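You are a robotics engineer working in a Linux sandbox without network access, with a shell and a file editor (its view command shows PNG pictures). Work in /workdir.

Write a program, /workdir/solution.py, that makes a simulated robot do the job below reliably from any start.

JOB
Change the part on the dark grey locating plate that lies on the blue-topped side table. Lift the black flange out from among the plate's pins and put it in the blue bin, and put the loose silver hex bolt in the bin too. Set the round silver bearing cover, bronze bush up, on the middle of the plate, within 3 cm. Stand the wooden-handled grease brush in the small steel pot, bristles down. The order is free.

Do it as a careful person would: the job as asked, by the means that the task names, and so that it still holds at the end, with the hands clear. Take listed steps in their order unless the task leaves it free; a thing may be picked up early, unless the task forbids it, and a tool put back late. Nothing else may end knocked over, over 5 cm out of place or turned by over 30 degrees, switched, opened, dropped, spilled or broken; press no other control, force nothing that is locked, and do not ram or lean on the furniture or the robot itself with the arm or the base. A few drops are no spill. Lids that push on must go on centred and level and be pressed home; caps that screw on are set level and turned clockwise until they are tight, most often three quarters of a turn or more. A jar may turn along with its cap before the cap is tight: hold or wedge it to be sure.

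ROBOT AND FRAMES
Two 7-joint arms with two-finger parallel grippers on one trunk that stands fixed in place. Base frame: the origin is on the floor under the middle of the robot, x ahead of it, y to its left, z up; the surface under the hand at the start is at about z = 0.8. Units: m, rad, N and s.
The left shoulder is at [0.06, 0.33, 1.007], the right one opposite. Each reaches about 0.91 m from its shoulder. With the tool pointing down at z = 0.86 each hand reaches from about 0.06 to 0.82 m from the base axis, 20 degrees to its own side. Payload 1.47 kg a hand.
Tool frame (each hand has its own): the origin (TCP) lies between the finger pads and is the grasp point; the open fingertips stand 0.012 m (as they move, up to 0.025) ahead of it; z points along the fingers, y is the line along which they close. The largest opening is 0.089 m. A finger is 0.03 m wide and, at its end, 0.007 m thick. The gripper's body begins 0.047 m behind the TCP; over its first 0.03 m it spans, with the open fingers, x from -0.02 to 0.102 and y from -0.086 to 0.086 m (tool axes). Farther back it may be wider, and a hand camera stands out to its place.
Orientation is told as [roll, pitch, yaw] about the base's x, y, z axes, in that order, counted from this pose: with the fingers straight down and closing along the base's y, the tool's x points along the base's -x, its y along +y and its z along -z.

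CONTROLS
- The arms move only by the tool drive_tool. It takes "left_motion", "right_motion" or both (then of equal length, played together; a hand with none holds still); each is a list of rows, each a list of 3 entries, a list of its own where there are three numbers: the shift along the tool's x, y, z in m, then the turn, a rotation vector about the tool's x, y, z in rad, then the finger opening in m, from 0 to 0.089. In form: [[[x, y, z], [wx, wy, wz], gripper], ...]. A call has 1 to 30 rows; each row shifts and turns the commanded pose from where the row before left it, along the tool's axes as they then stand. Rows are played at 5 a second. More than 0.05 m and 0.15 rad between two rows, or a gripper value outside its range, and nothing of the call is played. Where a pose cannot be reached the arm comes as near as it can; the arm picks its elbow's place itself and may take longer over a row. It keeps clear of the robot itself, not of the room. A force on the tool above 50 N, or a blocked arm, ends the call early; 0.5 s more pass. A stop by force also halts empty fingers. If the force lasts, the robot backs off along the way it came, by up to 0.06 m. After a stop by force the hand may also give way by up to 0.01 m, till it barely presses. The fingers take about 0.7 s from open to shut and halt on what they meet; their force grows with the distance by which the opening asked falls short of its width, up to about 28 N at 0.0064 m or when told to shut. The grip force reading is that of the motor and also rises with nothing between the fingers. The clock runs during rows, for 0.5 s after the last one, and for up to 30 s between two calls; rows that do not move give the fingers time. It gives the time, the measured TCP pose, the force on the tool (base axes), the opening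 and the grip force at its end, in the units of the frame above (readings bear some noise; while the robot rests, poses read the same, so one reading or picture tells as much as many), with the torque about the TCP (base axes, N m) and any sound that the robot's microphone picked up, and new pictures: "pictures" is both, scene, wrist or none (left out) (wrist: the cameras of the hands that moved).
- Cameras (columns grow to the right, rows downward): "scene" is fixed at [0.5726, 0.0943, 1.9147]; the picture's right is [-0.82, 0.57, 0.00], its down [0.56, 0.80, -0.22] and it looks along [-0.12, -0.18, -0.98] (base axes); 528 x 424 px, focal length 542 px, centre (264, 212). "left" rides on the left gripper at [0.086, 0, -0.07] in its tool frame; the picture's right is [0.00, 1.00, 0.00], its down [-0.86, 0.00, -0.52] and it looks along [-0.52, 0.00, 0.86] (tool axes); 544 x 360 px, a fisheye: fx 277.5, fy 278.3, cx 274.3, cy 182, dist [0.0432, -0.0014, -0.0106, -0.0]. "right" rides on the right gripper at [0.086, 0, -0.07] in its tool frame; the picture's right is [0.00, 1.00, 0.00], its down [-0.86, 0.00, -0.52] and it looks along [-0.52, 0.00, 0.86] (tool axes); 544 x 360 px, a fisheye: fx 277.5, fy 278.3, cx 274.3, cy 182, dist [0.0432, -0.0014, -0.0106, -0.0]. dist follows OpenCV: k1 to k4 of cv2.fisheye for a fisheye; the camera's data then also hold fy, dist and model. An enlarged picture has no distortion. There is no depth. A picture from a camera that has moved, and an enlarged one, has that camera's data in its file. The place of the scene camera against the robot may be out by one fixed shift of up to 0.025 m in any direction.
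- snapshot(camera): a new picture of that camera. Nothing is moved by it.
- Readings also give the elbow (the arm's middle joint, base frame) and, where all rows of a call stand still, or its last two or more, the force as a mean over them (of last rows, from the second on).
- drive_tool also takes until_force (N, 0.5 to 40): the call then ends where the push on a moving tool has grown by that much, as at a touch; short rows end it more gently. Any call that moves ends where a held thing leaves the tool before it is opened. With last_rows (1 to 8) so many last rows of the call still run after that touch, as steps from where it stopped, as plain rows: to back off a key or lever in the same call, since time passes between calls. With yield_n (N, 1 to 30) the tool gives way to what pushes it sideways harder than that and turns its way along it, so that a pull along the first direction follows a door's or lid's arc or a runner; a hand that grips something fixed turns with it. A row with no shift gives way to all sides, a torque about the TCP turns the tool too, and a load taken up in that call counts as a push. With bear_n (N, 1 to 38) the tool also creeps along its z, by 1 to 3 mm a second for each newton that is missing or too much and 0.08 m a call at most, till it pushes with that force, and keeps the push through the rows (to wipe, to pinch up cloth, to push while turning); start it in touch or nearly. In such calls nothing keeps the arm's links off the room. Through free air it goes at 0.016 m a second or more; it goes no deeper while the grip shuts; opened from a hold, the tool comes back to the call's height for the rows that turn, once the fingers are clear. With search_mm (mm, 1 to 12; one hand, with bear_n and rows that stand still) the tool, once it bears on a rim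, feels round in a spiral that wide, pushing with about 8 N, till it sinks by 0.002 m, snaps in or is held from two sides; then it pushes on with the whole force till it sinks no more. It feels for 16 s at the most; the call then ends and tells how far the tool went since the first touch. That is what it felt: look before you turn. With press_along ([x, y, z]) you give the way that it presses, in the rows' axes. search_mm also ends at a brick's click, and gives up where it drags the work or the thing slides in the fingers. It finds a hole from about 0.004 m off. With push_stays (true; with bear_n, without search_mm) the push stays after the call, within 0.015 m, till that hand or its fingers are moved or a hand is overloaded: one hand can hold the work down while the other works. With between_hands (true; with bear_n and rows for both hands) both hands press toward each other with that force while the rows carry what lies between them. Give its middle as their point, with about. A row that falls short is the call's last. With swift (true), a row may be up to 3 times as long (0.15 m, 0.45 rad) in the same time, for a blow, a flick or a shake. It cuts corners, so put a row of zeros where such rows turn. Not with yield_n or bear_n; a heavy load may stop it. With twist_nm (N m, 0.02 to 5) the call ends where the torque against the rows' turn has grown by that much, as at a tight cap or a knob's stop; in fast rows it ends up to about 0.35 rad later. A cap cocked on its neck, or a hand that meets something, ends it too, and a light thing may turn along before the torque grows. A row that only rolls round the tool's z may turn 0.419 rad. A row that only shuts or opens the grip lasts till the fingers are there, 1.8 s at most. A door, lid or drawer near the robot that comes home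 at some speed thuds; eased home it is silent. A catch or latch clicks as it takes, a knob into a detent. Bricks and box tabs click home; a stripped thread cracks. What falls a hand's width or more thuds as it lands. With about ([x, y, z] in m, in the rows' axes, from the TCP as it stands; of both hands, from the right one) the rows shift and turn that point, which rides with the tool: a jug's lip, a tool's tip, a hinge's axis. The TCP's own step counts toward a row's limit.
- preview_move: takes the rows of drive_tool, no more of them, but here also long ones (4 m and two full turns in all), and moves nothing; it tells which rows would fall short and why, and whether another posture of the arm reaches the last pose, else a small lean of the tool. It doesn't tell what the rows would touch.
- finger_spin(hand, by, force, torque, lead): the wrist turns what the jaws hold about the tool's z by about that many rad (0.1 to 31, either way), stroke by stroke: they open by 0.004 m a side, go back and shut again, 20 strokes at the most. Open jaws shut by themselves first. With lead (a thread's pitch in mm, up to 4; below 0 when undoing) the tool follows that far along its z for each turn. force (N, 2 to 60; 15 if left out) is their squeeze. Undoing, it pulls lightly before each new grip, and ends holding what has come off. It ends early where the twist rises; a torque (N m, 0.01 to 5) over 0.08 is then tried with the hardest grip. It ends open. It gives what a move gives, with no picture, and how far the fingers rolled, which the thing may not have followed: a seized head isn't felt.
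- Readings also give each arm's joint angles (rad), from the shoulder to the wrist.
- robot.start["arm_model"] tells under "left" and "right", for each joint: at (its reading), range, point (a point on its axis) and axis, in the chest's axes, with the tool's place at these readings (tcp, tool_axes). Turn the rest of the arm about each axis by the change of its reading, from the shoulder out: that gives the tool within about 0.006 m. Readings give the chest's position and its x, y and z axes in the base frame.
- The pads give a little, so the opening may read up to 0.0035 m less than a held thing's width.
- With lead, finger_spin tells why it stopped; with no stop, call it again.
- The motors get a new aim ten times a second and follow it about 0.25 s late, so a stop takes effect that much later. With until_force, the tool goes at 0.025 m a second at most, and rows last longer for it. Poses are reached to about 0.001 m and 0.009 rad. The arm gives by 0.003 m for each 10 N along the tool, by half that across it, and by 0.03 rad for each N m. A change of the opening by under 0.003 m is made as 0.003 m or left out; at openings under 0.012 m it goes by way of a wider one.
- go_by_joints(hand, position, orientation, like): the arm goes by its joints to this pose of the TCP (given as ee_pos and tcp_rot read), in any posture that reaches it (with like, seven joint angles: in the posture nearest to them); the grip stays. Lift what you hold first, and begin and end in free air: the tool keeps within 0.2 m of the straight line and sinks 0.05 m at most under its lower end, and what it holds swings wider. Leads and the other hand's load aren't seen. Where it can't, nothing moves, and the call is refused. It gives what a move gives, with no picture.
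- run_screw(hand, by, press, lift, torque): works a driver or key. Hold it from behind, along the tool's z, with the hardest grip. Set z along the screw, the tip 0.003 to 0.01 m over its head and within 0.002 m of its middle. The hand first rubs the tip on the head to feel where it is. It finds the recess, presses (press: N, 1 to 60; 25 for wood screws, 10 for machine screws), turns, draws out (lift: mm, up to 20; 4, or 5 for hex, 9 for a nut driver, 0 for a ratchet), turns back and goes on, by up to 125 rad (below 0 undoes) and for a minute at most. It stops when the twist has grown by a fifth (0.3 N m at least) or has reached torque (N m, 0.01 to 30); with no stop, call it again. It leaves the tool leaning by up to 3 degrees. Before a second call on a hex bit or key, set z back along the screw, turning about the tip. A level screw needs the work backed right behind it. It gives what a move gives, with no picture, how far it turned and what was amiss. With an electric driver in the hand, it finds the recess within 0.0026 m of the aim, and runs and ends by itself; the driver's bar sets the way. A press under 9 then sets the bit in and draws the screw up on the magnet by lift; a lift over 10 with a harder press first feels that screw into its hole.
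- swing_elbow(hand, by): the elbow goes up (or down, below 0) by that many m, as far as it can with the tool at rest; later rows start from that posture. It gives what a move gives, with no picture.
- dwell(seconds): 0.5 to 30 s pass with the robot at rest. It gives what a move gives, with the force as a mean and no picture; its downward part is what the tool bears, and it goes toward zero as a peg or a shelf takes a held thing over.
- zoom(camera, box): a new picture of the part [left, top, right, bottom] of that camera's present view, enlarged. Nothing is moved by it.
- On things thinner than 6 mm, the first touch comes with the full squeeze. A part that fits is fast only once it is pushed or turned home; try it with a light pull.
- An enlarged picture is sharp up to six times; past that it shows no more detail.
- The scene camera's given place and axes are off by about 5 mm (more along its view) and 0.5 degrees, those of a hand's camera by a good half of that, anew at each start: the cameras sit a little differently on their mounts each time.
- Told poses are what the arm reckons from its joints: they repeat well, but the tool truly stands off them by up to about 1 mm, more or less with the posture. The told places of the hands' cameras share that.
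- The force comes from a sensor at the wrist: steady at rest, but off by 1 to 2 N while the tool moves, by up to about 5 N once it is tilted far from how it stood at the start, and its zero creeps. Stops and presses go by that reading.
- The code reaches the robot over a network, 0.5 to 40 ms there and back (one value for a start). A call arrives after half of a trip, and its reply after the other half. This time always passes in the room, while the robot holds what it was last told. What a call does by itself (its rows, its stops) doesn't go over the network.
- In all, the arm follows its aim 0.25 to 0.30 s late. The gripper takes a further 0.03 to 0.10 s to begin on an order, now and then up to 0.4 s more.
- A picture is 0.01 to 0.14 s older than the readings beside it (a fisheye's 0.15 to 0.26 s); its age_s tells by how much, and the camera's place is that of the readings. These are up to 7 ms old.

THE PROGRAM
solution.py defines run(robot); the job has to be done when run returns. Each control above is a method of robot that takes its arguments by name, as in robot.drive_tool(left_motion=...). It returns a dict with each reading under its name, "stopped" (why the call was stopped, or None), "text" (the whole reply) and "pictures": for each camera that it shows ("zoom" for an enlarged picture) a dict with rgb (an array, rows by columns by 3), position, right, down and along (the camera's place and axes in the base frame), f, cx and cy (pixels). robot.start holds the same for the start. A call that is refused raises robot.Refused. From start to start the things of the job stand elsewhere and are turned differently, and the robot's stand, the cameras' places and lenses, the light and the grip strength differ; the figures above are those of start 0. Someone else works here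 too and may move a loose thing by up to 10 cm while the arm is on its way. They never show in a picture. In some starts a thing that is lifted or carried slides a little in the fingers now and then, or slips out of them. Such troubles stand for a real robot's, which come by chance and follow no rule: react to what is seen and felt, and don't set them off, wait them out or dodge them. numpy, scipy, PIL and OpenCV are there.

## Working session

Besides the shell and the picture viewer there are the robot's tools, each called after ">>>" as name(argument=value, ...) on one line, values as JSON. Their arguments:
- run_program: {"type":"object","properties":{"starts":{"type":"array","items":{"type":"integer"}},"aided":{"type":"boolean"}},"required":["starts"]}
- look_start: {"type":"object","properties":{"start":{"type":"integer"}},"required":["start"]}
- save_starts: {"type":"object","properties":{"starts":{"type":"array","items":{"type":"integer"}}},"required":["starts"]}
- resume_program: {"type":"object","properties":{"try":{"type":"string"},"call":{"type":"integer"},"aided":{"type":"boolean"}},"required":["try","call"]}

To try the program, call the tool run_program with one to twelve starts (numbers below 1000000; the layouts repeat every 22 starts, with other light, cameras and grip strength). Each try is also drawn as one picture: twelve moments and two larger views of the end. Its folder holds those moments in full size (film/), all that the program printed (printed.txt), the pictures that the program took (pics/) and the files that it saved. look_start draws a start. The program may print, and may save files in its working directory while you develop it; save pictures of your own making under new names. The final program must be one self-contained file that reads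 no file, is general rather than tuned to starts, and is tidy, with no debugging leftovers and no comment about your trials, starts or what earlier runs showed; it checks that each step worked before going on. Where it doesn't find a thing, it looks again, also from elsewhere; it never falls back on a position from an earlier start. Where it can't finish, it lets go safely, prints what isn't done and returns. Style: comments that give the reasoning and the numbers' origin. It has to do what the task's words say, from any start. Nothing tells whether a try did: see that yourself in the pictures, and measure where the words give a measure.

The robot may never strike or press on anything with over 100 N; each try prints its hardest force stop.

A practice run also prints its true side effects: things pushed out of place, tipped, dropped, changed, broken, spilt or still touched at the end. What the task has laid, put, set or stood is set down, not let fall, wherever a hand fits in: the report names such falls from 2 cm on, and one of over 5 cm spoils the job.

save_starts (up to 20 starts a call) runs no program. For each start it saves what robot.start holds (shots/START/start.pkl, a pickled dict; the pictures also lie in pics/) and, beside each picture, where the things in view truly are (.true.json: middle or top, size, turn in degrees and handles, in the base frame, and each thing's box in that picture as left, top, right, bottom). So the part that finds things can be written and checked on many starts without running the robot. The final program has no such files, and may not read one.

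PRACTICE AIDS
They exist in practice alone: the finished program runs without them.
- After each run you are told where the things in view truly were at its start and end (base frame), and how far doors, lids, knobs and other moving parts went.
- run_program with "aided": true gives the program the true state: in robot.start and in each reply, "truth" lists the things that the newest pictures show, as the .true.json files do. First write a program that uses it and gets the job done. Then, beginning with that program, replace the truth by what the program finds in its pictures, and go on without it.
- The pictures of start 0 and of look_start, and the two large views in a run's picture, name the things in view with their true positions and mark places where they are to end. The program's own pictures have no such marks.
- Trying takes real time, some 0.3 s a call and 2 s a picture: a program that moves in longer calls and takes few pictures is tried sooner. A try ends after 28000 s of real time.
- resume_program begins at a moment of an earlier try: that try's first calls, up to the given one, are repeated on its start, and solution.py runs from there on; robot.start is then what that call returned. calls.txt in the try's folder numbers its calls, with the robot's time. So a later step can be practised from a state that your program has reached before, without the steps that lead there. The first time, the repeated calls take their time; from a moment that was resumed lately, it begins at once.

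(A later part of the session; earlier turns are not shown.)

```bash
cd /workdir && cat dev/sum.sh; echo; cat src/z_spy.py; echo; cat runs/018_start120/printed.txt | cut -c1-250 | head -60
```

```text
#!/bin/bash
for d in /workdir/runs/$1_*; do echo "== $(basename $d) $(grep -c PLAN $d/log.txt) plans, $(tail -1 $d/log.txt)"; tail -n +2 $d/log.txt | grep -E 'SETBACK|!!|heard|False \(|missing \[.[a-z]' | cut -c1-${2:-150} | head -${3:-14}; grep -h -E "Not done|Stopped|Error" $d/printed.txt; done


# ---- DEV ONLY: logging; truth is only compared, never used
NAMES={'dark drive flange':'flange','parts bin':'bin','hex bolt':'bolt','bearing cover':'cover','dark locating plate':'plate','grease brush':'brush','brush pot':'pot'}
import time as _time, pickle as _pickle
_LOG=open('log.txt','w',buffering=1)
class Spy:
    def __init__(s,r): s.r=r; s.start=r.start; s.Refused=r.Refused; s.truth={}; s.n=0; s.t=0; s.note(r.start)
    def note(s,rep):
        s.t=rep.get('time_s',s.t)
        for t in rep.get('truth',[]):
            if t['name'] in NAMES and 'centre' in t: s.truth[NAMES[t['name']]]=t
    def __getattr__(s,k):
        def f(**a):
            s.n+=1; rep=getattr(s.r,k)(**a); s.note(rep)
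            if rep.get('stopped'): L('stop',rep['stopped'][:90],[(rep[h+'_ee_pos'],rep[h+'_force'],rep[h+'_width']) for h in HANDS if h+'_motion' in a])
            if k=='preview_move' and 'would fall short' in rep['text']: L('preview',rep['text'][:150])
            if 'heard' in rep: L('heard',rep['heard'])
            return rep
        return f
def L(*a): print('%3d %5.1f'%(SPY.n,SPY.t),*a,file=_LOG)
def _errs(w):
    o=[]; T=dict(w.things)
    if w.load: T[w.load.name]=w.arms.frame(w.load.hand)@w.load.in_hand
    for n,f in T.items():
        c=f.apply([0,0,.015]) if n=='cover' else middle(n,f)
        if n in SPY.truth:
            t=SPY.truth[n]; e=apart(c,t['centre'])*1000
            dy=np.degrees(wrap(yaw_of(n,f)-np.radians(t['yaw']+90))) if n=='bin' else 0
            o.append('%s%s %.0f%s%s'%('*' if w.load and n==w.load.name else '',n[:3],e,'/%.0fdeg'%dy if abs(dy)>1.5 else '','!!' if e>8 else ''))
        else:
            old=_SEEN.get(n)
            if not(w.load and n==w.load.name) and (old is None or apart(old,c)>.004): o.append('%s@%s'%(n[:3],c.round(3))); _SEEN[n]=c
    return ' '.join(o)
_SEEN={}
def _wrap(cls,name,after):
    old=getattr(cls,name)
    def new(self,*a,**k):
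        try: r=old(self,*a,**k)
        except Setback as e:
            if name in('transfer','empty_hand','survey'): L('SETBACK in',name,e)
            if name=='plan': _pickle.dump(({n:tuple(f) for n,f in self.world.things.items()},self.world.table,a),open('noplan_%d.pkl'%SPY.n,'wb'))
            raise
        after(self,r,*a); return r
    setattr(cls,name,new)
def _opt(o): return None if not o else '%s room %.0f h%.0f t%.0f %s'%(o.hand,o.room*1000,*np.degrees(o.pose[1:3]),o.pose.p.round(3))
_wrap(World,'look',lambda w,r,*a:L('look',*a,_errs(w),*([middle(w.load.name,w.load.in_hand).round(3),w.arms.width(w.load.hand)] if w.load else [])))
_wrap(World,'follow',lambda w,r,v,n,th:(r is False or (th and not r)) and L('  follow',n,r,v.picture['rgb'].shape))
_wrap(World,'survey',lambda w,r:L('survey',_errs(w),'missing',w.missing(),[(n,t['centre'],t['tilt']) for n,t in SPY.truth.items() if n in w.missing() or (n not in LYING and t['tilt']>3)]))
_wrap(Job,'plan',lambda j,p,n:L('PLAN',n,'staged' if p.staged else '',_opt(p.pick),'->',_opt(p.put)))
_wrap(Job,'choose_set_down',lambda j,o,st,c:(not c or not o or apart(c.pose.p,o.pose.p)>.004 or o.room!=c.room) and L('  put',st,_opt(o)))
_wrap(Job,'transfer',lambda j,r,n:L('DONE',n))
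_wrap(Job,'empty_hand',lambda j,r:None)
_wrap(Job,'survey',lambda j,r:None)
_REC=open('views.pkl','wb')
def _rec(w,v,cam):
    ok,png=cv2.imencode('.png',v.picture['rgb'])
    _pickle.dump(dict(n=SPY.n,cam=cam,pic=dict(v.picture,rgb=png),covered=cv2.imencode('.png',v.covered)[1],colour=w.colours[cam],error=tuple(w.errors[cam]),things={n:tuple(f) for n,f in w.things.items()},doubt=dict(w.doubt),table=w.table,
      load=w.load and (w.load.name,w.load.hand,tuple(w.load.in_hand)),truth=dict(SPY.truth),readings={k:x for k,x in w.arms.readings.items() if k not in('pictures','truth','arm_model')}),_REC); _REC.flush()
_wrap(World,'view',_rec)
def _resume(r):
    st=dict(r.start); L('resumed',list(st)); r.start=st
    st['arm_model']={'left':{'point':[0,[.06,.33,0]]},'right':{'point':[0,[.06,-.33,0]]}}
    a=Arms(r); pics={'scene':r.snapshot(camera='scene')['pictures']['scene']}
    for h in HANDS:
        a.park(h); sg=np.sign(a.shoulders[h][1])
        a.go(h,a.arc(h,a.pose(h),Pose(np.array([.4,sg*.15,1.18]),-sg*.5,.5))); pics[h]=r.snapshot(camera=h)['pictures'][h]; a.park(h)
    st.update(a.readings); st['pictures']=pics
_run=run
def run(robot):
    global SPY
    SPY=Spy(robot)
    if robot.start.get('time_s',0)>1: _resume(SPY)
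    t0=_time.process_time(); _run(SPY); L('END cpu',round(_time.process_time()-t0))

Setback: the flange could not be set down
Setback: stopped in row 7 (right hand): the held thing left the tool
Setback: stopped in row 5 (left hand): the held thing left the tool
Setback: stopped in row 4 (left hand): the held thing left the tool
```

```bash
cd /workdir && tail -n +331 src/b_vision.py && cat src/c_plan.py
```

```text
        spins = Rotation.from_rotvec(-twists[:, 3:]).as_matrix()
        points = (marks.points - pivot) @ spins + pivot + twists[:, None, :3]
        return view.read(view.soften(slack, pivot), points, marks.tangents @ spins, marks.kinds) @ marks.weights

    mean, spread, random = np.zeros(len(moves)), np.eye(len(moves)), np.random.default_rng(0)
    for slack in np.geomspace(np.linalg.norm(shifts[0]) / 2, 0.0003, 4 + len(moves)):
        amounts = random.multivariate_normal(mean, spread, 40 * len(moves))
        # A slight pull toward the first guess settles what the picture leaves open.
        order = np.argsort(0.002 * (amounts ** 2).sum(1) - scores(amounts, slack))
        best = amounts[order[:len(order) // 5]]
        mean, spread = best.mean(0), (best - mean).T @ (best - mean) / len(best) + 0.05 * spread
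    twist = mean @ moves
    spin = Rotation.from_rotvec(twist[3:]).as_matrix()
    return Frame(pivot + twist[:3] - spin @ pivot, spin), float(scores(mean[None], 0.0008)[0])


def refine(view, name, frame, shifts, turns, others):
    """The best match near a pose, by those marks that nothing hides."""
    marks = marks_of(name, frame, view.camera.p)
    clear = ~hidden_by(others, marks.points, view.camera.p) & view.shows(marks.points)
    marks = Marks(*[field[clear] for field in marks])
    for colour in range(EDGE):              # with part of the marks hidden, a plain surface must still score nothing
        wanted, unwanted = [(marks.kinds == colour) & (sign * marks.weights > 0) for sign in (1, -1)]
        marks.weights[wanted] *= min(1, -marks.weights[unwanted].sum() / (marks.weights[wanted].sum() + 1e-9))
    seen = marks.weights.clip(0).sum()
    if seen < 0.1:
        return Match(frame, 0.0, seen)
    motion, score = align(view, marks, middle(name, frame), shifts, turns)
    return Match(motion @ frame, score / seen, seen)


def refine_resting(view, name, frame, others, off=0.004):
    """The best match among poses that slide and turn on the ground."""
    slides, lever = off * np.eye(3)[:2], lever_of(name, frame)
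    match = refine(view, name, frame, slides, [off / lever * UP] if lever else [], others)
    sight = unit(view.camera.p - middle(name, frame))
    if name not in ON_SIDE or match.seen < 0.7 or sight[2] < STEEP:
        return match
    # After a fall these two may lean on something. The picture leaves their distance open; the ground settles it.
    leaning = refine(view, name, match.frame, 0.006 * np.eye(3), 0.15 * match.frame.R.T[:2], others)
    if leaning.fit < max(SURE, match.fit + 0.06):       # with more freedom, stray edges fit better too
        return match
    body = leaning.frame.apply(np.vstack(solid_parts(name, 0.003)))
    lift = (ground_at(others, body) - body[:, 2]).max()
    return leaning._replace(frame=Frame(leaning.frame.p + lift * sight / sight[2], leaning.frame.R))


def search(view, name, centre, reach, others, leans=(0,)):
    """The best match within reach of the centre, among poses that lean by about one of these angles."""
    ends = (0, np.pi) if name in ('bin', 'bolt') else (0,)          # from above, their two ends look much alike
    matches = [refine_resting(view, name, resting(name, place, yaw + end, supports(name, others), lean), others)
               for lean in ([np.pi / 2] if name in LYING else leans)
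               for place, yaw in sweep(view, name, centre, reach, others, lean)[:5] for end in ends]
    if not matches:
        return Match(None, 0.0, 0.0)
    best = max(matches, key=lambda match: match.fit * np.sqrt(match.seen))
    return refine_resting(view, name, best.frame, others, 0.002)


def camera_error(view, outline, guess, about):
    """The motion, in the camera's own frame, from its told place to its true one. It is found
    from where an outline shows whose place is known; guess is about where it seems to be moved."""
    motion = guess
    for off in (0.005, 0.002, 0.001):
        marks = gather([(EDGE, 1, (motion.apply(outline[0]), outline[1]))])
        shifts = off * view.camera.R.T * [[1], [1], [2]]            # the task says: more along its view
        motion = align(view, marks, marks.points.mean(0), shifts, [0.005 * about])[0] @ motion
    return view.camera.inverse() @ motion.inverse() @ view.camera


def finger_outline(tool):
    """The edges of the fully open fingers that their camera sees against the room."""
    pad = [(-0.014, 0.0448, -0.023), (-0.014, 0.0448, 0.01), (0.012, 0.0448, 0.01)]
    back = [(0.013, 0.0474, 0.0118), (0.013, 0.0537, 0.0118), (0.013, 0.0547, -0.026)]
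    link = [(0.013, 0.063, -0.039), (0.013, 0.0706, -0.047)]
    paths = [tool.apply(np.multiply(path, [1, side, 1])) for path in (pad, back, link) for side in (1, -1)]
    return lines(*paths, step=0.001)


def edges_of(things, eye):
    """The edges that these things show to the eye, as points and tangents."""
    marks = Marks(*map(np.concatenate, zip(*[marks_of(name, frame, eye) for name, frame in things.items()])))
    return marks.points[marks.kinds == EDGE], marks.tangents[marks.kinds == EDGE]


def table_outline(view):
    """The convex outline of the largest patch of the table's colour at the table's height."""
    grid = np.moveaxis(np.mgrid[0.1:1.2:0.004, -0.6:0.6:0.004], 0, -1)
    points = np.dstack([grid, np.full(grid.shape[:2], TABLE_Z)])
    maps = view.soften(0.002, WORK_MIDDLE)
    blue, grey, warm, dark = [view.read(maps, points, UP, kind) for kind in (BLUE, GREY, WARM, DARK)]
    bare = (blue + grey + warm < 0.5) & (dark < 0.4)
    bare = cv2.morphologyEx(bare.astype(np.uint8), cv2.MORPH_OPEN, np.ones((5, 5)))
    _, labels, sizes, _ = cv2.connectedComponentsWithStats(bare)
    return cv2.convexHull(grid[labels == 1 + np.argmax(sizes[1:, cv2.CC_STAT_AREA])].astype(np.float32))[:, 0]
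# ---------------------------------------------------------------------------
# Planning: which grips and set-downs are in reach, and how much room each leaves.
# ---------------------------------------------------------------------------

HANDS = ('right', 'left')
# From the arm model: the wrist joint lies 0.247 behind the TCP and 0.076 beside the tool's
# axis; upper arm and forearm together span 0.649, of which a bent elbow may use 0.635.
WRIST_BACK, WRIST_ASIDE, ARM_SPAN = 0.247, 0.076, 0.635
WRIST_RADIUS = 0.06                 # takes in that joint's housing and the forearm's end
NEAREST_WRIST = 0.23                # closer to the shoulder's column the arm folds onto itself
NEAREST_OTHER = 0.18                # closer to the other shoulder's column the arms meet
MOST_SPIN = 2.5                     # the last joint ends at 3.05; the rest is for the elbow's swing
MOST_TILT = 1.4                     # nearer to level than this, the forearm comes down among the things
CRUISE_Z = TABLE_Z + BIN_TOP + 0.02         # hand and load cross the table above this
MARGINS = (0.002, 0.004, 0.006, 0.008, 0.01, 0.014, 0.02)
HEADINGS = np.radians(np.arange(-180, 180, 10))
LAST_STRETCH = 0.06                 # this far before the grip the fingertips are still clear of any thing they take
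BOUNCE = 0.14                       # a thing that slips out may bounce about as far as it falls

# A family of grips in which the thing sits alike in the hand. width is the thing's width
# between the pads, enter the opening to come in with and leave the one to let go with.
# A righting grip takes a toppled thing; it comes in along the fingers, under the overhanging disc.
Grip = namedtuple('Grip', 'tilt places headings liking width enter leave righting', defaults=[False])
Option = namedtuple('Option', 'score room hand pose')


class HeightMap:
    """The top of everything on the table. The hand comes and goes straight up and down,
    so a pose that lies above this map can also be reached without touching anything."""

    CELL, CORNER, SIZE = 0.002, np.array([-0.1, -0.7]), (650, 700)

    def __init__(self, things):
        places = np.moveaxis(np.indices(self.SIZE) + 0.5, 0, -1) * self.CELL + self.CORNER
        ground = ground_at(things, places).astype(np.float32)
        tops = np.zeros(self.SIZE, np.float32)
        for name, frame in things.items():
            x, y, z = frame.apply(np.vstack(solid_parts(name, 0.0013))).T
            np.maximum.at(tops.ravel(), self._cells(x, y), z.astype(np.float32))
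        self.grown = []
        for margin in MARGINS:
            n = round(margin / self.CELL)
            disc = (np.hypot(*np.mgrid[-n:n + 1, -n:n + 1]) <= n + 0.01).astype(np.uint8)
            # Things are meant to touch the ground, so it gets no margin upward.
            self.grown.append(np.maximum(cv2.dilate(ground, disc) - 0.002,
                                         cv2.dilate(tops, disc) + margin).ravel())

    def _cells(self, x, y):
        i = np.clip(((x - self.CORNER[0]) / self.CELL).astype(int), 0, self.SIZE[0] - 1)
        j = np.clip(((y - self.CORNER[1]) / self.CELL).astype(int), 0, self.SIZE[1] - 1)
        return i * self.SIZE[1] + j

    def room(self, points, tilt, places, headings):
        """The largest margin that these tool points keep in each pose; 0 where they would touch."""
        points = Pose(np.zeros(3), 0.0, tilt).frame.apply(points)
        points = points[points[:, 2] + places[:, 2].min() < self.grown[-1].max()]
        points = points[np.argsort(points[:, 2])]
        underside = np.unique(np.round(points[:, :2] / 0.003), axis=0, return_index=True)[1]
        x, y, z = points[underside].T
        room = np.zeros(len(places))
        for batch in np.array_split(np.arange(len(places)), len(places) // 300 + 1):
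            c, s, p = np.cos(headings[batch, None]), np.sin(headings[batch, None]), places[batch]
            cells, heights = self._cells(p[:, :1] + c * x - s * y, p[:, 1:2] + s * x + c * y), p[:, 2:] + z
            for margin, grown in zip(MARGINS, self.grown):
                free = (heights > grown[cells]).all(1)
                batch, cells, heights = batch[free], cells[free], heights[free]
                room[batch] = margin
        return room

    def room_at(self, points, pose):
        return self.room(points, pose.tilt, pose.p[None], np.array([pose.heading]))[0]


def strain(shoulder, heights, tilt, places, headings):
    """About 0 for an easy pose, 1 at the edge of what the arm can do, infinite beyond."""
    along = np.sin(tilt) * level(headings) - np.cos(tilt) * UP
    back = places - WRIST_BACK * along - shoulder
    out = level(bearing(back))
    wrist = back - WRIST_ASIDE * unit(out - (out * along).sum(-1, keepdims=True) * along)
    span = np.linalg.norm(wrist + (CRUISE_Z - TABLE_Z) * UP, axis=-1)           # longest on the way in
    worst = np.maximum.reduce([np.full(len(places), 1 + (abs(tilt) - MOST_TILT) / 0.2),
                               (np.abs(wrap(headings - bearing(back))) / MOST_SPIN) ** 3,
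                               1 + (span - ARM_SPAN) / 0.04,
                               1 + (NEAREST_WRIST - np.hypot(back[:, 0], back[:, 1])) / 0.08,
                               1 + (NEAREST_OTHER - np.hypot(back[:, 0], back[:, 1] + 2 * shoulder[1])) / 0.08,
                               1 + (np.abs(back[:, 1] + shoulder[1]) - WORK_REACH) / 0.04])
    clear = heights.room(ball(WRIST_RADIUS), 0.0, wrist + shoulder, headings) > 0
    return np.where(clear & (worst <= 1), worst, np.inf)


def rank(shoulders, heights, points, tilt, places, headings, liking):
    """The usable poses as options, best first. Scores count in metres of room."""
    strains = {hand: strain(shoulder, heights, tilt, places, headings) for hand, shoulder in shoulders.items()}
    usable = np.flatnonzero(np.isfinite(np.min(list(strains.values()), axis=0)))
    if not len(usable):
        return []
    room = heights.room(points, tilt, places[usable], headings[usable])
    liking = np.broadcast_to(liking, len(places))
    # The square root makes the first millimetres of room count most.
    options = [Option(np.sqrt(r * MARGINS[-1]) + liking[i] - 0.003 * s[i], r, hand, Pose(places[i], headings[i], tilt))
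               for hand, s in strains.items() for i, r in zip(usable, room) if r > 0 and np.isfinite(s[i])]
    return sorted(options, key=lambda option: -option.score)


def lowest_fingertip(width, tilt):
    """How far under the TCP the lower corner of a 0.03 wide finger lies."""
    return finger_reach(width) * np.cos(tilt) + 0.015 * abs(np.sin(tilt))


def low_grip(spot, ground, heading, tilt, liking, width, enter, leave):
    """A grip on something that lies, with the fingertips 1.5 mm over the ground."""
    # Tilted fingers reach down with one corner only, so that corner goes toward the spot.
    corner = finger_reach(width) * np.sin(tilt) - 0.015 * np.cos(tilt) * np.clip(tilt / 0.7, -1, 1)
    place = spot - corner * level(heading)
    place[2] = ground + 0.0015 + lowest_fingertip(width, tilt)
    return Grip(tilt, place[None], np.array([heading]), liking, width, enter, leave)


def righting_grips(name, thing, ground):
    """Grips across a toppled thing's hub or boss, 4 mm clear of its disc, with the camera on either side."""
    radius, disc = PROFILE[name][3]
    for off_axis, side in product(np.radians([20, 40, 60, 70, 80]), (1, -1)):
        tilt, heading = side * (lean_of(thing) - off_axis), bearing(-side * thing.axis)
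        pose = Pose(thing.apply([0, 0, disc + 0.004 + lowest_fingertip(2 * radius, off_axis)]), heading, tilt)
        too_low = max(0, ground + 0.003 + lowest_fingertip(2 * radius, tilt) - pose.p[2])
        if abs(tilt) < MOST_TILT:
            place = pose.p - too_low / np.cos(tilt) * pose.frame.axis
            # The nearer the fingers are to the thing's axis, the nearer to upright they can set it down.
            yield Grip(tilt, place[None], np.array([heading]), -0.004 * off_axis, 2 * radius, 0.076, 0.066, True)


def grips(name, thing, things):
    """The ways to take hold of a thing."""
    ground, along = float(ground_at(things, middle(name, thing))), bearing(thing.axis)
    in_bin = ground == TABLE_Z + BIN_FLOOR
    raised = 0.04 * np.hypot(*thing.axis[:2])           # a leaning disc is this much higher under an open finger
    if toppled(name, thing):
        yield from righting_grips(name, thing, ground)
    elif name == 'flange':
        # The firmest grip takes the whole hub, with the fingertips 3 mm over the disc.
        for tilt in np.radians([10, 20, 27, 34, 42, 50]):
            hub = thing.apply([0, 0, 0.015 + raised + lowest_fingertip(0.048, tilt)])
            places = hub - 0.005 * np.sin(tilt) * level(HEADINGS)
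            yield Grip(tilt, places, HEADINGS, 0.004 - 0.004 * tilt, 0.048, 0.072, 0.062)
        # For the bin the pads take only the hub's upper 25 mm. That, and the TCP standing 6 mm past the
        # hub's axis, keeps palm and camera off the walls; the knuckles can spare 3.5 mm a side to open.
        places = thing.apply([0, 0, max(0.054, 0.042 + raised)]) + 0.006 * level(HEADINGS)
        for tilt in np.radians([8, 14, 20, 27]):
            yield Grip(tilt, places, HEADINGS, -0.004 * tilt, 0.048, 0.058 if in_bin else 0.072, 0.055)
    elif name == 'cover':
        # By the boss, with the fingertips 3 mm over the disc; the bush slides, so it is left alone.
        for tilt in np.radians([10, 20, 28, 35, 42]):
            boss = thing.apply([0, 0, 0.011 + raised + lowest_fingertip(0.052, tilt)])
            yield Grip(tilt, np.tile(boss, (len(HEADINGS), 1)), HEADINGS, -0.004 * tilt, 0.052, 0.076, 0.066)
    elif name == 'brush':
        # Leaning toward the bristles shares the quarter turn that stands the brush up between grip
        # and set-down. 0.11 from the bristles' end, the fingers stay over the 0.08 high pot.
        for station, tilt in product((0.11, 0.125), np.radians([20, 30, 40, 50])):
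            liking = -0.2 * (station - 0.11) - 0.005 * abs(tilt - 0.7)
            yield low_grip(thing.apply([0, 0, station]), ground, along + np.pi, tilt, liking, 0.02, 0.042, 0.06)
        # Out of a tight place any grip on the handle will do, to lay it down elsewhere.
        for station, side, tilt in product((0.062, 0.09, 0.145), (0, np.pi), np.radians([-20, 0, 40])):
            yield low_grip(thing.apply([0, 0, station]), ground, along + side, tilt, -0.01, 0.02, 0.042, 0.06)
    else:
        shank = thing.apply([0, 0, 0.029])
        for side, tilt in product((0, np.pi), np.radians([-30, -20, -10, -5, 0, 15, 30, 45])):
            # Across the shank. Askew, the fingers open wider and swing the bolt into line as they close.
            for skew in np.radians([-45, -30, -15, 0, 15, 30, 45]):
                for enter in (0.038, 0.024):
                    yield low_grip(shank, ground, along + side + skew, tilt,
                                   0.3 * (enter - 0.038) - 0.008 * abs(tilt) - 0.012 * abs(skew),
                                   0.01, round(enter + 0.03 * abs(skew), 3), 0.021)
            # End to end, for a bolt that lies close along a wall; its flat ends square it up from 12 degrees off.
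            # Upright pads are wide enough to take it 6 mm off their middle.
            for skew, aside in product(np.radians([-12, 0, 12]), (-0.006, 0, 0.006) if abs(tilt) < 0.2 else (0,)):
                yield low_grip(thing.apply([0, aside, 0.024]), ground, along + side + skew + np.pi / 2, tilt,
                               -0.006 - 0.006 * abs(tilt) - 0.012 * abs(skew) - 0.2 * abs(aside), 0.048, 0.068, 0.058)


def coming_in(grip):
    """The points that the open hand passes through on its way to a grip, other than those straight above."""
    hand = np.vstack(hand_parts(grip.enter, 0.004))
    return np.vstack([hand - [0, 0, back] for back in spaced(0, LAST_STRETCH * grip.righting, 0.02)])


def as_gripped(name, tool, thing):
    """The thing in the tool's frame once the fingers have closed: they centre it and swing it into line."""
    in_hand = tool.inverse() @ thing
    swing = np.eye(3)
    if abs(in_hand.axis[1]) < 0.9:          # else it is held end to end
        swing = Rotation.align_vectors(in_hand.axis * [1, 0, 1], in_hand.axis)[0].as_matrix()
    centre = middle(name, in_hand)
    return Frame(centre * [1, 0, 1] - swing @ centre, swing) @ in_hand


def free_spots(name, things, table):
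    """Places on the table to put a thing down between two grips, and the liking for each."""
    grid = np.mgrid[0.3:0.75:0.015, -0.35:0.35:0.015].reshape(2, -1).T
    radius, gap, depth = LEVER.get(name, radius_of(name)), gap_to(things, grid), depth_within(table, grid)
    flat = ground_at(things, grid[:, None] + (radius + 0.02) * level(HEADINGS)[:, :2]).max(1) == TABLE_Z
    # Open fingers need up to 0.1 around them, and a thing that falls may bounce as far toward the table's edge.
    liking = 0.2 * np.minimum(gap - 0.1, 0) + 0.1 * np.minimum(depth - 0.12, 0)
    liking -= 0.02 * np.hypot(grid[:, 0] - 0.45, grid[:, 1])        # both arms reach well round (0.45, 0)
    best = [i for i in np.argsort(-liking) if flat[i] and depth[i] > radius + 0.02][:25]
    return np.c_[grid[best], np.full(len(best), TABLE_Z)], liking[best]


def bends(name, track, things, table):
    """Sideways shifts for the places along a load's track, best first. A load should pass over open table,
    where a slip does no harm; over another thing it could topple, or topple that."""
    phase, aside = np.linspace(0, np.pi, len(track)), np.cross(UP, track[-1] - track[0])
    shifts = np.array([np.outer(bow * np.sin(phase) + wave * np.sin(2 * phase), aside)
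                       for bow, wave in product(np.linspace(-0.6, 0.6, 13), np.linspace(-0.3, 0.3, 7))])
    tracks = track + shifts
    places, lengths = (tracks[:, 1:] + tracks[:, :-1]) / 2, np.linalg.norm(np.diff(tracks, axis=1), axis=2)
    harm = ramp(gap_to(things, places) - radius_of(name), 0.03, -0.01) + ramp(depth_within(table, places), BOUNCE, 0)
    # A stretch in harm's way is worth a detour five times as long.
    return shifts[np.argsort(((1 + 5 * harm) * lengths).sum(1))]


def goal_spots(name, things):
    """Where a thing may end, and the liking for each spot."""
    if name == 'cover':
        return things['plate'].apply([[0, 0, PLATE_TOP]]), np.zeros(1)
    if name == 'brush':
        return things['pot'].apply([[0, 0, POT_FLOOR]]), np.zeros(1)
    # The flange goes toward one end, best the back, which leaves the bolt a place on the floor at the other.
    along = [-0.038, -0.03, 0.022, 0.03, 0.038] if name == 'flange' else np.linspace(-0.084, 0.084, 25)
    x, y = [g.ravel() for g in np.meshgrid(along, np.linspace(-1, 1, 5) * (0.006 if name == 'flange' else 0.016))]
    liking = 0.04 * x if name == 'flange' else -0.01 * x
    return things['bin'].apply(np.c_[x, y, np.full(len(x), BIN_FLOOR)]), liking - 0.1 * np.abs(y)


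def set_downs(shoulders, heights, name, in_hand, grip, spots, liking):
    """Options for setting the held thing down on one of the spots. liking has a row for each spot."""
    into_pot = name == 'brush' and (spots[:, 2] > TABLE_Z).any()
    upright = np.arctan2(in_hand.axis[0], -in_hand.axis[2])
    if name in LYING:                       # unless it goes into the pot, it is laid down as it lay
        tilt = upright if into_pot else grip.tilt
    elif grip.righting:
        # Beyond these tilts the camera or the wrist would meet the table. Let go, the thing rocks the rest of the way.
        tilt = np.clip(upright, -0.85, 1.0)
    else:
        # After a slide it is turned back upright, but by 0.2 at most: beyond that it
        # hangs loosely, would only swing back, and rights itself as it lands.
        tilt = np.clip(upright, grip.tilt - 0.2, grip.tilt + 0.2)
    load = in_hand.apply(np.vstack(solid_parts(name, 0.003)))
    tilted = Pose(np.zeros(3), 0.0, tilt).frame
    foot = tilted.apply(middle(name, in_hand))
    foot[2] = tilted.apply(load)[:, 2].min()
    offsets = foot[0] * level(HEADINGS) + foot[1] * level(HEADINGS + np.pi / 2) + foot[2] * UP
    points = hand_parts(grip.leave, 0.004) + ([] if into_pot else [load])
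    if name == 'brush' and not into_pot:        # bristles away from the robot suit the next grip
        liking = liking - 0.008 * np.sign(in_hand.axis[0]) * np.cos(HEADINGS)
    return rank(shoulders, heights, np.vstack(points), tilt, (spots[:, None] - offsets).reshape(-1, 3),
                np.tile(HEADINGS, len(spots)), np.broadcast_to(liking, (len(spots), len(HEADINGS))).ravel())
```

```bash
cd /workdir && cat src/d_arms.py src/e_world.py
```

```text
# ---------------------------------------------------------------------------
# Moving the arms.
# ---------------------------------------------------------------------------

# Parked arms point this far to their side, where they hide nothing of the table. Beside the table the hand
# keeps within this radius of the shoulder: the gearbox on the bench there begins at 0.6, and the camera adds 0.11.
PARK_BEARING, PARK_RADIUS, PARK_Z = 1.15, 0.43, 1.12


class Setback(Exception):
    """A step did not work out; the job looks around again and makes a new plan."""


class Arms:
    """Turns poses into drive_tool rows and keeps the newest readings."""

    def __init__(self, robot):
        self.robot, self.readings = robot, robot.start
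        chest = Frame(np.array(robot.start['chest position']), np.array(robot.start['chest axes']).T)
        self.shoulders = {hand: chest.apply(robot.start['arm_model'][hand]['point'][1]) for hand in HANDS}
        self.opening = {hand: OPEN for hand in HANDS}

    def frame(self, hand):
        axes = turn('xyz', self.readings[hand + '_tcp_rot']) @ np.diag([-1.0, 1.0, -1.0])
        return Frame(np.array(self.readings[hand + '_ee_pos']), axes)

    def pose(self, hand):
        p, axes = self.frame(hand)
        return Pose(p, bearing(axes[:, 1]) + np.pi / 2, np.arctan2(axes[2, 0], -axes[2, 2]))

    def width(self, hand):
        return self.readings[hand + '_width']

    def parts(self, hand):
        """Hand and arm as convex point sets."""
        tool, elbow = self.frame(hand), np.array(self.readings[hand + '_elbow'])
        wrist, joint = tool.apply([0, 0, -WRIST_BACK]), ball(0.09)
        return ([tool.apply(part) for part in hand_parts(round(self.width(hand), 3), 0.01)]
                + [np.vstack([elbow + joint, end + joint]) for end in (wrist, self.shoulders[hand])])

    def parking(self, hand):
        heading = np.copysign(PARK_BEARING, self.shoulders[hand][1])
        return Pose(self.shoulders[hand] + PARK_RADIUS * level(heading), heading, 0.0).at_height(PARK_Z)

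    def is_parked(self, hand):
        return apart(self.pose(hand).p, self.parking(hand).p) < 0.03

    def park(self, hand):
        """Swing aside from a pose that is clear of everything."""
        parking = self.parking(hand)
        for _ in range(3):
            if self.is_parked(hand):
                return
            self.follow(hand, self.arc(hand, self.pose(hand), parking))
            # With the upper arm upright, joints 1 and 3 can wind up against each other. Going by
            # joints unwinds them; it swings wide, so it is done only once the hand is there.
            if self.is_parked(hand):
                self.readings = self.robot.go_by_joints(
                    hand=hand, position=parking.p.tolist(), orientation=[0, 0, float(wrap(parking.heading + np.pi))],
                    like=[-PARK_BEARING, 0, 0, np.pi / 2, 0, np.pi / 2, 0])

    def arc(self, hand, start, end):
        """Poses that swing the hand round the shoulder, which stays in reach and
        never takes the last joint through the gap in its range."""
        shoulder = self.shoulders[hand]

        def wrist(pose):
            return pose.p - WRIST_BACK * pose.frame.axis

        def polar(pose):
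            to_wrist = bearing(wrist(pose) - shoulder)
            return [apart(pose.p, shoulder), apart(wrist(pose), shoulder), bearing(pose.p - shoulder),
                    to_wrist + wrap(pose.heading - to_wrist), pose.tilt, pose.p[2]]

        poses = []
        for radius, wrist_radius, angle, heading, tilt, z in np.linspace(polar(start), polar(end), 10)[1:-1]:
            pose = Pose(shoulder + radius * level(angle), heading, tilt).at_height(z)
            limit = PARK_RADIUS + 1.5 * max(0, 0.1 - angle * np.sign(shoulder[1]))
            excess = max(0, radius - limit, apart(wrist(pose), shoulder) - np.clip(wrist_radius, PARK_RADIUS, limit))
            poses.append(pose._replace(p=pose.p - excess * level(angle)))
        return poses + [end]

    def _rows(self, hand, frames):
        steps = [a.inverse() @ b for a, b in zip(frames, frames[1:])]
        return [[step.p.tolist(), Rotation.from_matrix(step.R).as_rotvec().tolist(), self.opening[hand]]
                for step in steps]

    def can_follow(self, hand, poses):
        rows = self._rows(hand, [self.frame(hand)] + [pose.frame for pose in poses])
        reply = self.robot.preview_move(**{hand + '_motion': rows})
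        return 'would fall short' not in reply['text']

    def follow(self, hand, poses, stride=0.04, **guard):
        """Go through the poses, stride per row at most. Gives the reason if the robot stopped early."""
        frames = [self.frame(hand)] + [pose.frame for pose in poses]
        # A row may turn 0.15 rad; turning slows along with the stride.
        costs = [max(np.linalg.norm(shift) / stride, np.linalg.norm(spin) / min(0.14, 4 * stride), 1e-6)
                 for shift, spin, _ in self._rows(hand, frames)]
        stations = np.r_[0, np.cumsum(costs)]
        # Short rows at both ends start and stop a load gently.
        count = int(np.ceil(stations[-1])) + (2 if stations[-1] > 0.5 else 0)
        speeds = np.minimum(np.minimum(np.arange(1, count + 1), np.arange(count, 0, -1)), 3)
        times = np.minimum(np.r_[0, np.cumsum(speeds)] / speeds.sum() * stations[-1], stations[-1])
        places = np.stack([np.interp(times, stations, c) for c in np.array([f.p for f in frames]).T], -1)
        axes = Slerp(stations, Rotation.from_matrix([f.R for f in frames]))(times).as_matrix()
        # The last row stands still, so that the next picture shows the hand at rest.
        frames = [Frame(*pair) for pair in zip(places, axes)] + frames[-1:]
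        for first in range(0, len(frames) - 1, 30):
            leg = frames[first:first + 31]
            self.readings = self.robot.drive_tool(**{hand + '_motion': self._rows(hand, leg)}, **guard)
            if self.readings['stopped']:
                return self.readings['stopped']
            # Taking up the flange's 12 N bends the arm by 4 mm; more than twice that is a miss.
            shift, spin, _ = self._rows(hand, [self.frame(hand), leg[-1]])[0]
            if np.linalg.norm(shift) > 0.009 or np.linalg.norm(spin) > 0.08:
                return 'the pose was not reached'
        return None

    def go(self, hand, poses, **how):
        stopped = self.follow(hand, poses, **how)
        if stopped:
            raise Setback(stopped)

    def set_fingers(self, hand, opening):
        self.opening[hand] = opening
        self.readings = self.robot.drive_tool(**{hand + '_motion': [[[0, 0, 0], [0, 0, 0], opening]] * 3})



# ---------------------------------------------------------------------------
# Keeping track of where the things are.
# ---------------------------------------------------------------------------

THINGS = ('plate', 'bin', 'flange', 'cover', 'pot', 'brush', 'bolt')       # the large ones, which hide others, first
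# Blur and grain cost a right match about a quarter of its fit. Stray edges give a wrong one less than
# CHANCE; one that overlaps the right one shares some of its edges and may pass FOUND, but not SURE.
CHANCE, FOUND, SURE = 0.3, 0.45, 0.6
IN_VIEW = 0.3                       # the least share of a thing's marks to judge it by

Load = namedtuple('Load', 'name hand grip in_hand')


def line_of_sight(view, name, frame):
    """From the top of a thing, over its middle, to the camera."""
    top = frame.apply(np.vstack(solid_parts(name, 0.01)))[:, 2].max()
    return view.camera.p - [*middle(name, frame)[:2], top]


def in_plain_view(view, name, match):
    return match.seen > 0.5 and unit(line_of_sight(view, name, match.frame))[2] > STEEP


def brush_in(pot, view):
    """The brush, if it stands in this pot: its wood then covers a third of the mouth or more."""
    mouth = pot.apply(revolve([(0, 0.08), (0.0228, 0.08)], 0.002))
    wood = view.read(view.soften(0.001, mouth[0]), mouth, UP, WARM) * view.shows(mouth)
    return Frame(pot.p + POT_FLOOR * UP, np.eye(3)) if wood.mean() > 0.12 else None


class World:
    """What is known of the things on the table and in the hand, and the cameras that tell it."""

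    def __init__(self, robot, arms):
        self.robot, self.arms = robot, arms
        self.things, self.doubt, self.last_seen = {}, {}, {}
        self.load = self.table = self.standing_brush = None
        pictures = robot.start['pictures']
        self.colours = {camera: table_colour(picture) for camera, picture in pictures.items()}
        self.errors = {'scene': STILL}
        for hand in HANDS:
            view = View(pictures[hand], self.colours[hand])
            self.errors[hand] = camera_error(view, finger_outline(arms.frame(hand)), STILL, view.camera.axis)

    def others(self, name):
        """All that stands or lies about, but for this thing."""
        things = dict(self.things, brush=self.standing_brush) if self.standing_brush else self.things
        return {other: frame for other, frame in things.items() if other != name}

    def overview(self):
        """The scene in four enlarged quarters, which give about 1.3 mm a pixel: enough for the bolt."""
        v, u = [size // 2 for size in self.robot.start['pictures']['scene']['rgb'].shape[:2]]
        tiles = [[self.robot.zoom(camera='scene', box=[left, top, left + u, top + v])['pictures']['zoom']
                  for left in (0, u)] for top in (0, v)]
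        return dict(tiles[0][0], rgb=np.vstack([np.hstack([tile['rgb'] for tile in row]) for row in tiles]))

    def view(self, camera):
        """A new picture, with what the robot and its load hide marked. A hand's camera first measures its load."""
        if camera == 'scene':
            picture, parts = self.overview(), [part for hand in HANDS for part in self.arms.parts(hand)]
        else:
            picture = self.robot.snapshot(camera=camera)['pictures'][camera]
            parts = [part for part in self.arms.parts(camera)
                     if ((part - picture['position']) @ picture['along']).min() > 0.015]    # those ahead of the lens
        view = View(picture, self.colours[camera], parts, self.errors[camera])
        if self.load:
            if camera == self.load.hand:
                self.measure_load(view)
            held = self.arms.frame(self.load.hand) @ self.load.in_hand
            view.cover([held.apply(part) for part in solid_parts(self.load.name, 0.01)])
        return view

    def believable(self, name, match):
        """A good match, and on the table: the yellow line on the floor has the brush's colour and width."""
        if match.fit < FOUND or match.seen < IN_VIEW:
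            return False
        return name not in PROFILE or depth_within(self.table, middle(name, match.frame)) > -0.03

    def note(self, name, match, view):
        """Take a match for the thing's place, unless it only repeats a better one."""
        sight = line_of_sight(view, name, match.frame)
        # 1 mm from the arm and a quarter of a degree from the camera, stretched by a slanting view.
        doubt = (0.001 + 0.004 * np.linalg.norm(sight)) / max(unit(sight)[2], 0.1) / np.sqrt(match.seen)
        if (name not in self.things or doubt < 1.2 * self.doubt[name]
                or shifted_by(name, self.things[name], match.frame) > 1.5 * doubt + self.doubt[name]):
            self.things[name], self.doubt[name] = match.frame, doubt

    def follow(self, view, name, thorough):
        """Find a thing where it was or as far off as someone may have moved it.
        Gives True if it was found, False if its place is empty and None if its place is hidden."""
        others = self.others(name)
        match = refine_resting(view, name, self.things[name], others)
        if match.seen < IN_VIEW:
            return None
        plain = in_plain_view(view, name, match)
        if thorough or (plain and match.fit < SURE):
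            leans = [0, lean_of(match.frame)] if toppled(name, match.frame) else [0]
            rival = search(view, name, middle(name, self.things[name]), 0.14, others, leans)
            # Where its head mirrors the bin, the bolt fits better the wrong way round. The head's colour
            # makes 0.15 of the fit, so once it has been seen from close by a rival must win by more.
            lead = 0.2 if name == 'bolt' and self.doubt[name] < 0.003 else 0.04
            if self.believable(name, rival) and in_plain_view(view, name, rival) and rival.fit > match.fit + lead:
                match = rival
        if self.believable(name, match):
            self.note(name, match, view)
            return True
        # For the same reason a poor fit, even in plain view, does not tell that the bolt is gone.
        # Nor does it for a toppled thing, whose lower edges are lost in its shadow.
        faint = name == 'bolt' or toppled(name, match.frame)
        return False if match.fit < CHANCE or (plain and not faint) else None

    def look(self, hand, target=None):
        """Bring all that this hand's camera sees up to date. The target must not be gone."""
        view = self.view(hand)
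        found = {name: self.follow(view, name, name == target) for name in list(self.things)}
        if target and not found[target]:
            from_above = self.follow(self.view('scene'), target, True)
            if not from_above and False in (found[target], from_above):
                raise Setback(f'the {target} is not where it was')

    def measure_load(self, view):
        """Between flat pads a thing can slide two ways and turn about the line along which they close."""
        name, hand, _, in_hand = self.load
        if name == 'bolt':                  # its marks hold only from above, and the bin leaves it room to spare
            return
        tool = self.arms.frame(hand)
        x, y, z = tool.R.T

        def fitted(frame, off):
            return refine(view, name, frame, [off * x, off * z, 0.001 * y], [12 * off * y], self.things)

        held = tool @ in_hand
        match = fitted(held, 0.002)
        for drop in (0, 0.012):
            slid = fitted(fitted(Frame(held.p - drop * UP, held.R), 0.008).frame, 0.002)
            if slid.fit > match.fit + 0.02:
                match = slid
        if match.fit > FOUND and match.seen > 0.5:
            self.load = self.load._replace(in_hand=tool.inverse() @ match.frame)

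    def survey(self):
        """Find everything anew in the scene camera. Gives that view."""
        view = self.view('scene')
        self.table = table_outline(view)
        self.last_seen, self.things, self.standing_brush = self.things, {}, None
        self.find_missing(view, WORK_MIDDLE, WORK_REACH)
        return view

    def find_missing(self, view, centre, reach):
        for name in self.missing():
            match = search(view, name, centre, reach, self.others(name))
            if name in self.last_seen:
                brush = name == 'pot' and brush_in(self.last_seen[name], view)
                others = dict(self.things, brush=brush) if brush else self.others(name)
                stayed = refine_resting(view, name, self.last_seen[name], others)
                if self.believable(name, stayed) and stayed.fit > match.fit - 0.05:
                    match, self.things[name] = stayed, self.last_seen[name]
            if self.believable(name, match):
                self.note(name, match, view)
                if name not in PROFILE:     # the table goes on under plate and bin
                    foot = rectangle(PLATE_HALF if name == 'plate' else BIN_FOOT, 0, 0)[0]
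                    self.table = np.vstack([self.table, match.frame.apply(foot)[:, :2]])
        if 'brush' in self.missing() and 'pot' in self.things:
            self.standing_brush = brush_in(self.things['pot'], view)
        # A flange or cover that is not found upright may have toppled, all the way or part of it. That
        # comes last, because the brush's ferrule and bristles look like the cover's boss and bush from aside.
        for name in filter(ON_SIDE.get, self.missing()):
            match = search(view, name, centre, reach, self.others(name), ON_SIDE[name] * np.array([1, 0.5, 0.3]))
            if self.believable(name, match) and in_plain_view(view, name, match):
                self.note(name, match, view)

    def missing(self):
        return [name for name in THINGS if name not in self.others(None)]

    def correct_scene_camera(self, overview, hand):
        """The scene camera's place may be out by 25 mm; what a hand's camera sees tells by how much."""
        view, close = self.view(hand), {}
        for name, frame in self.things.items():
            match = search(view, name, middle(name, frame), 0.05, close)
            if match.fit > FOUND and match.seen > 0.5:
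                close[name] = match.frame
        if len(close) < 2:
            return False
        shift = np.median([middle(name, self.things[name]) - middle(name, close[name]) for name in close], axis=0)
        self.errors['scene'] = camera_error(overview, edges_of(close, overview.camera.p), Frame(shift, np.eye(3)), UP)
        return True
```

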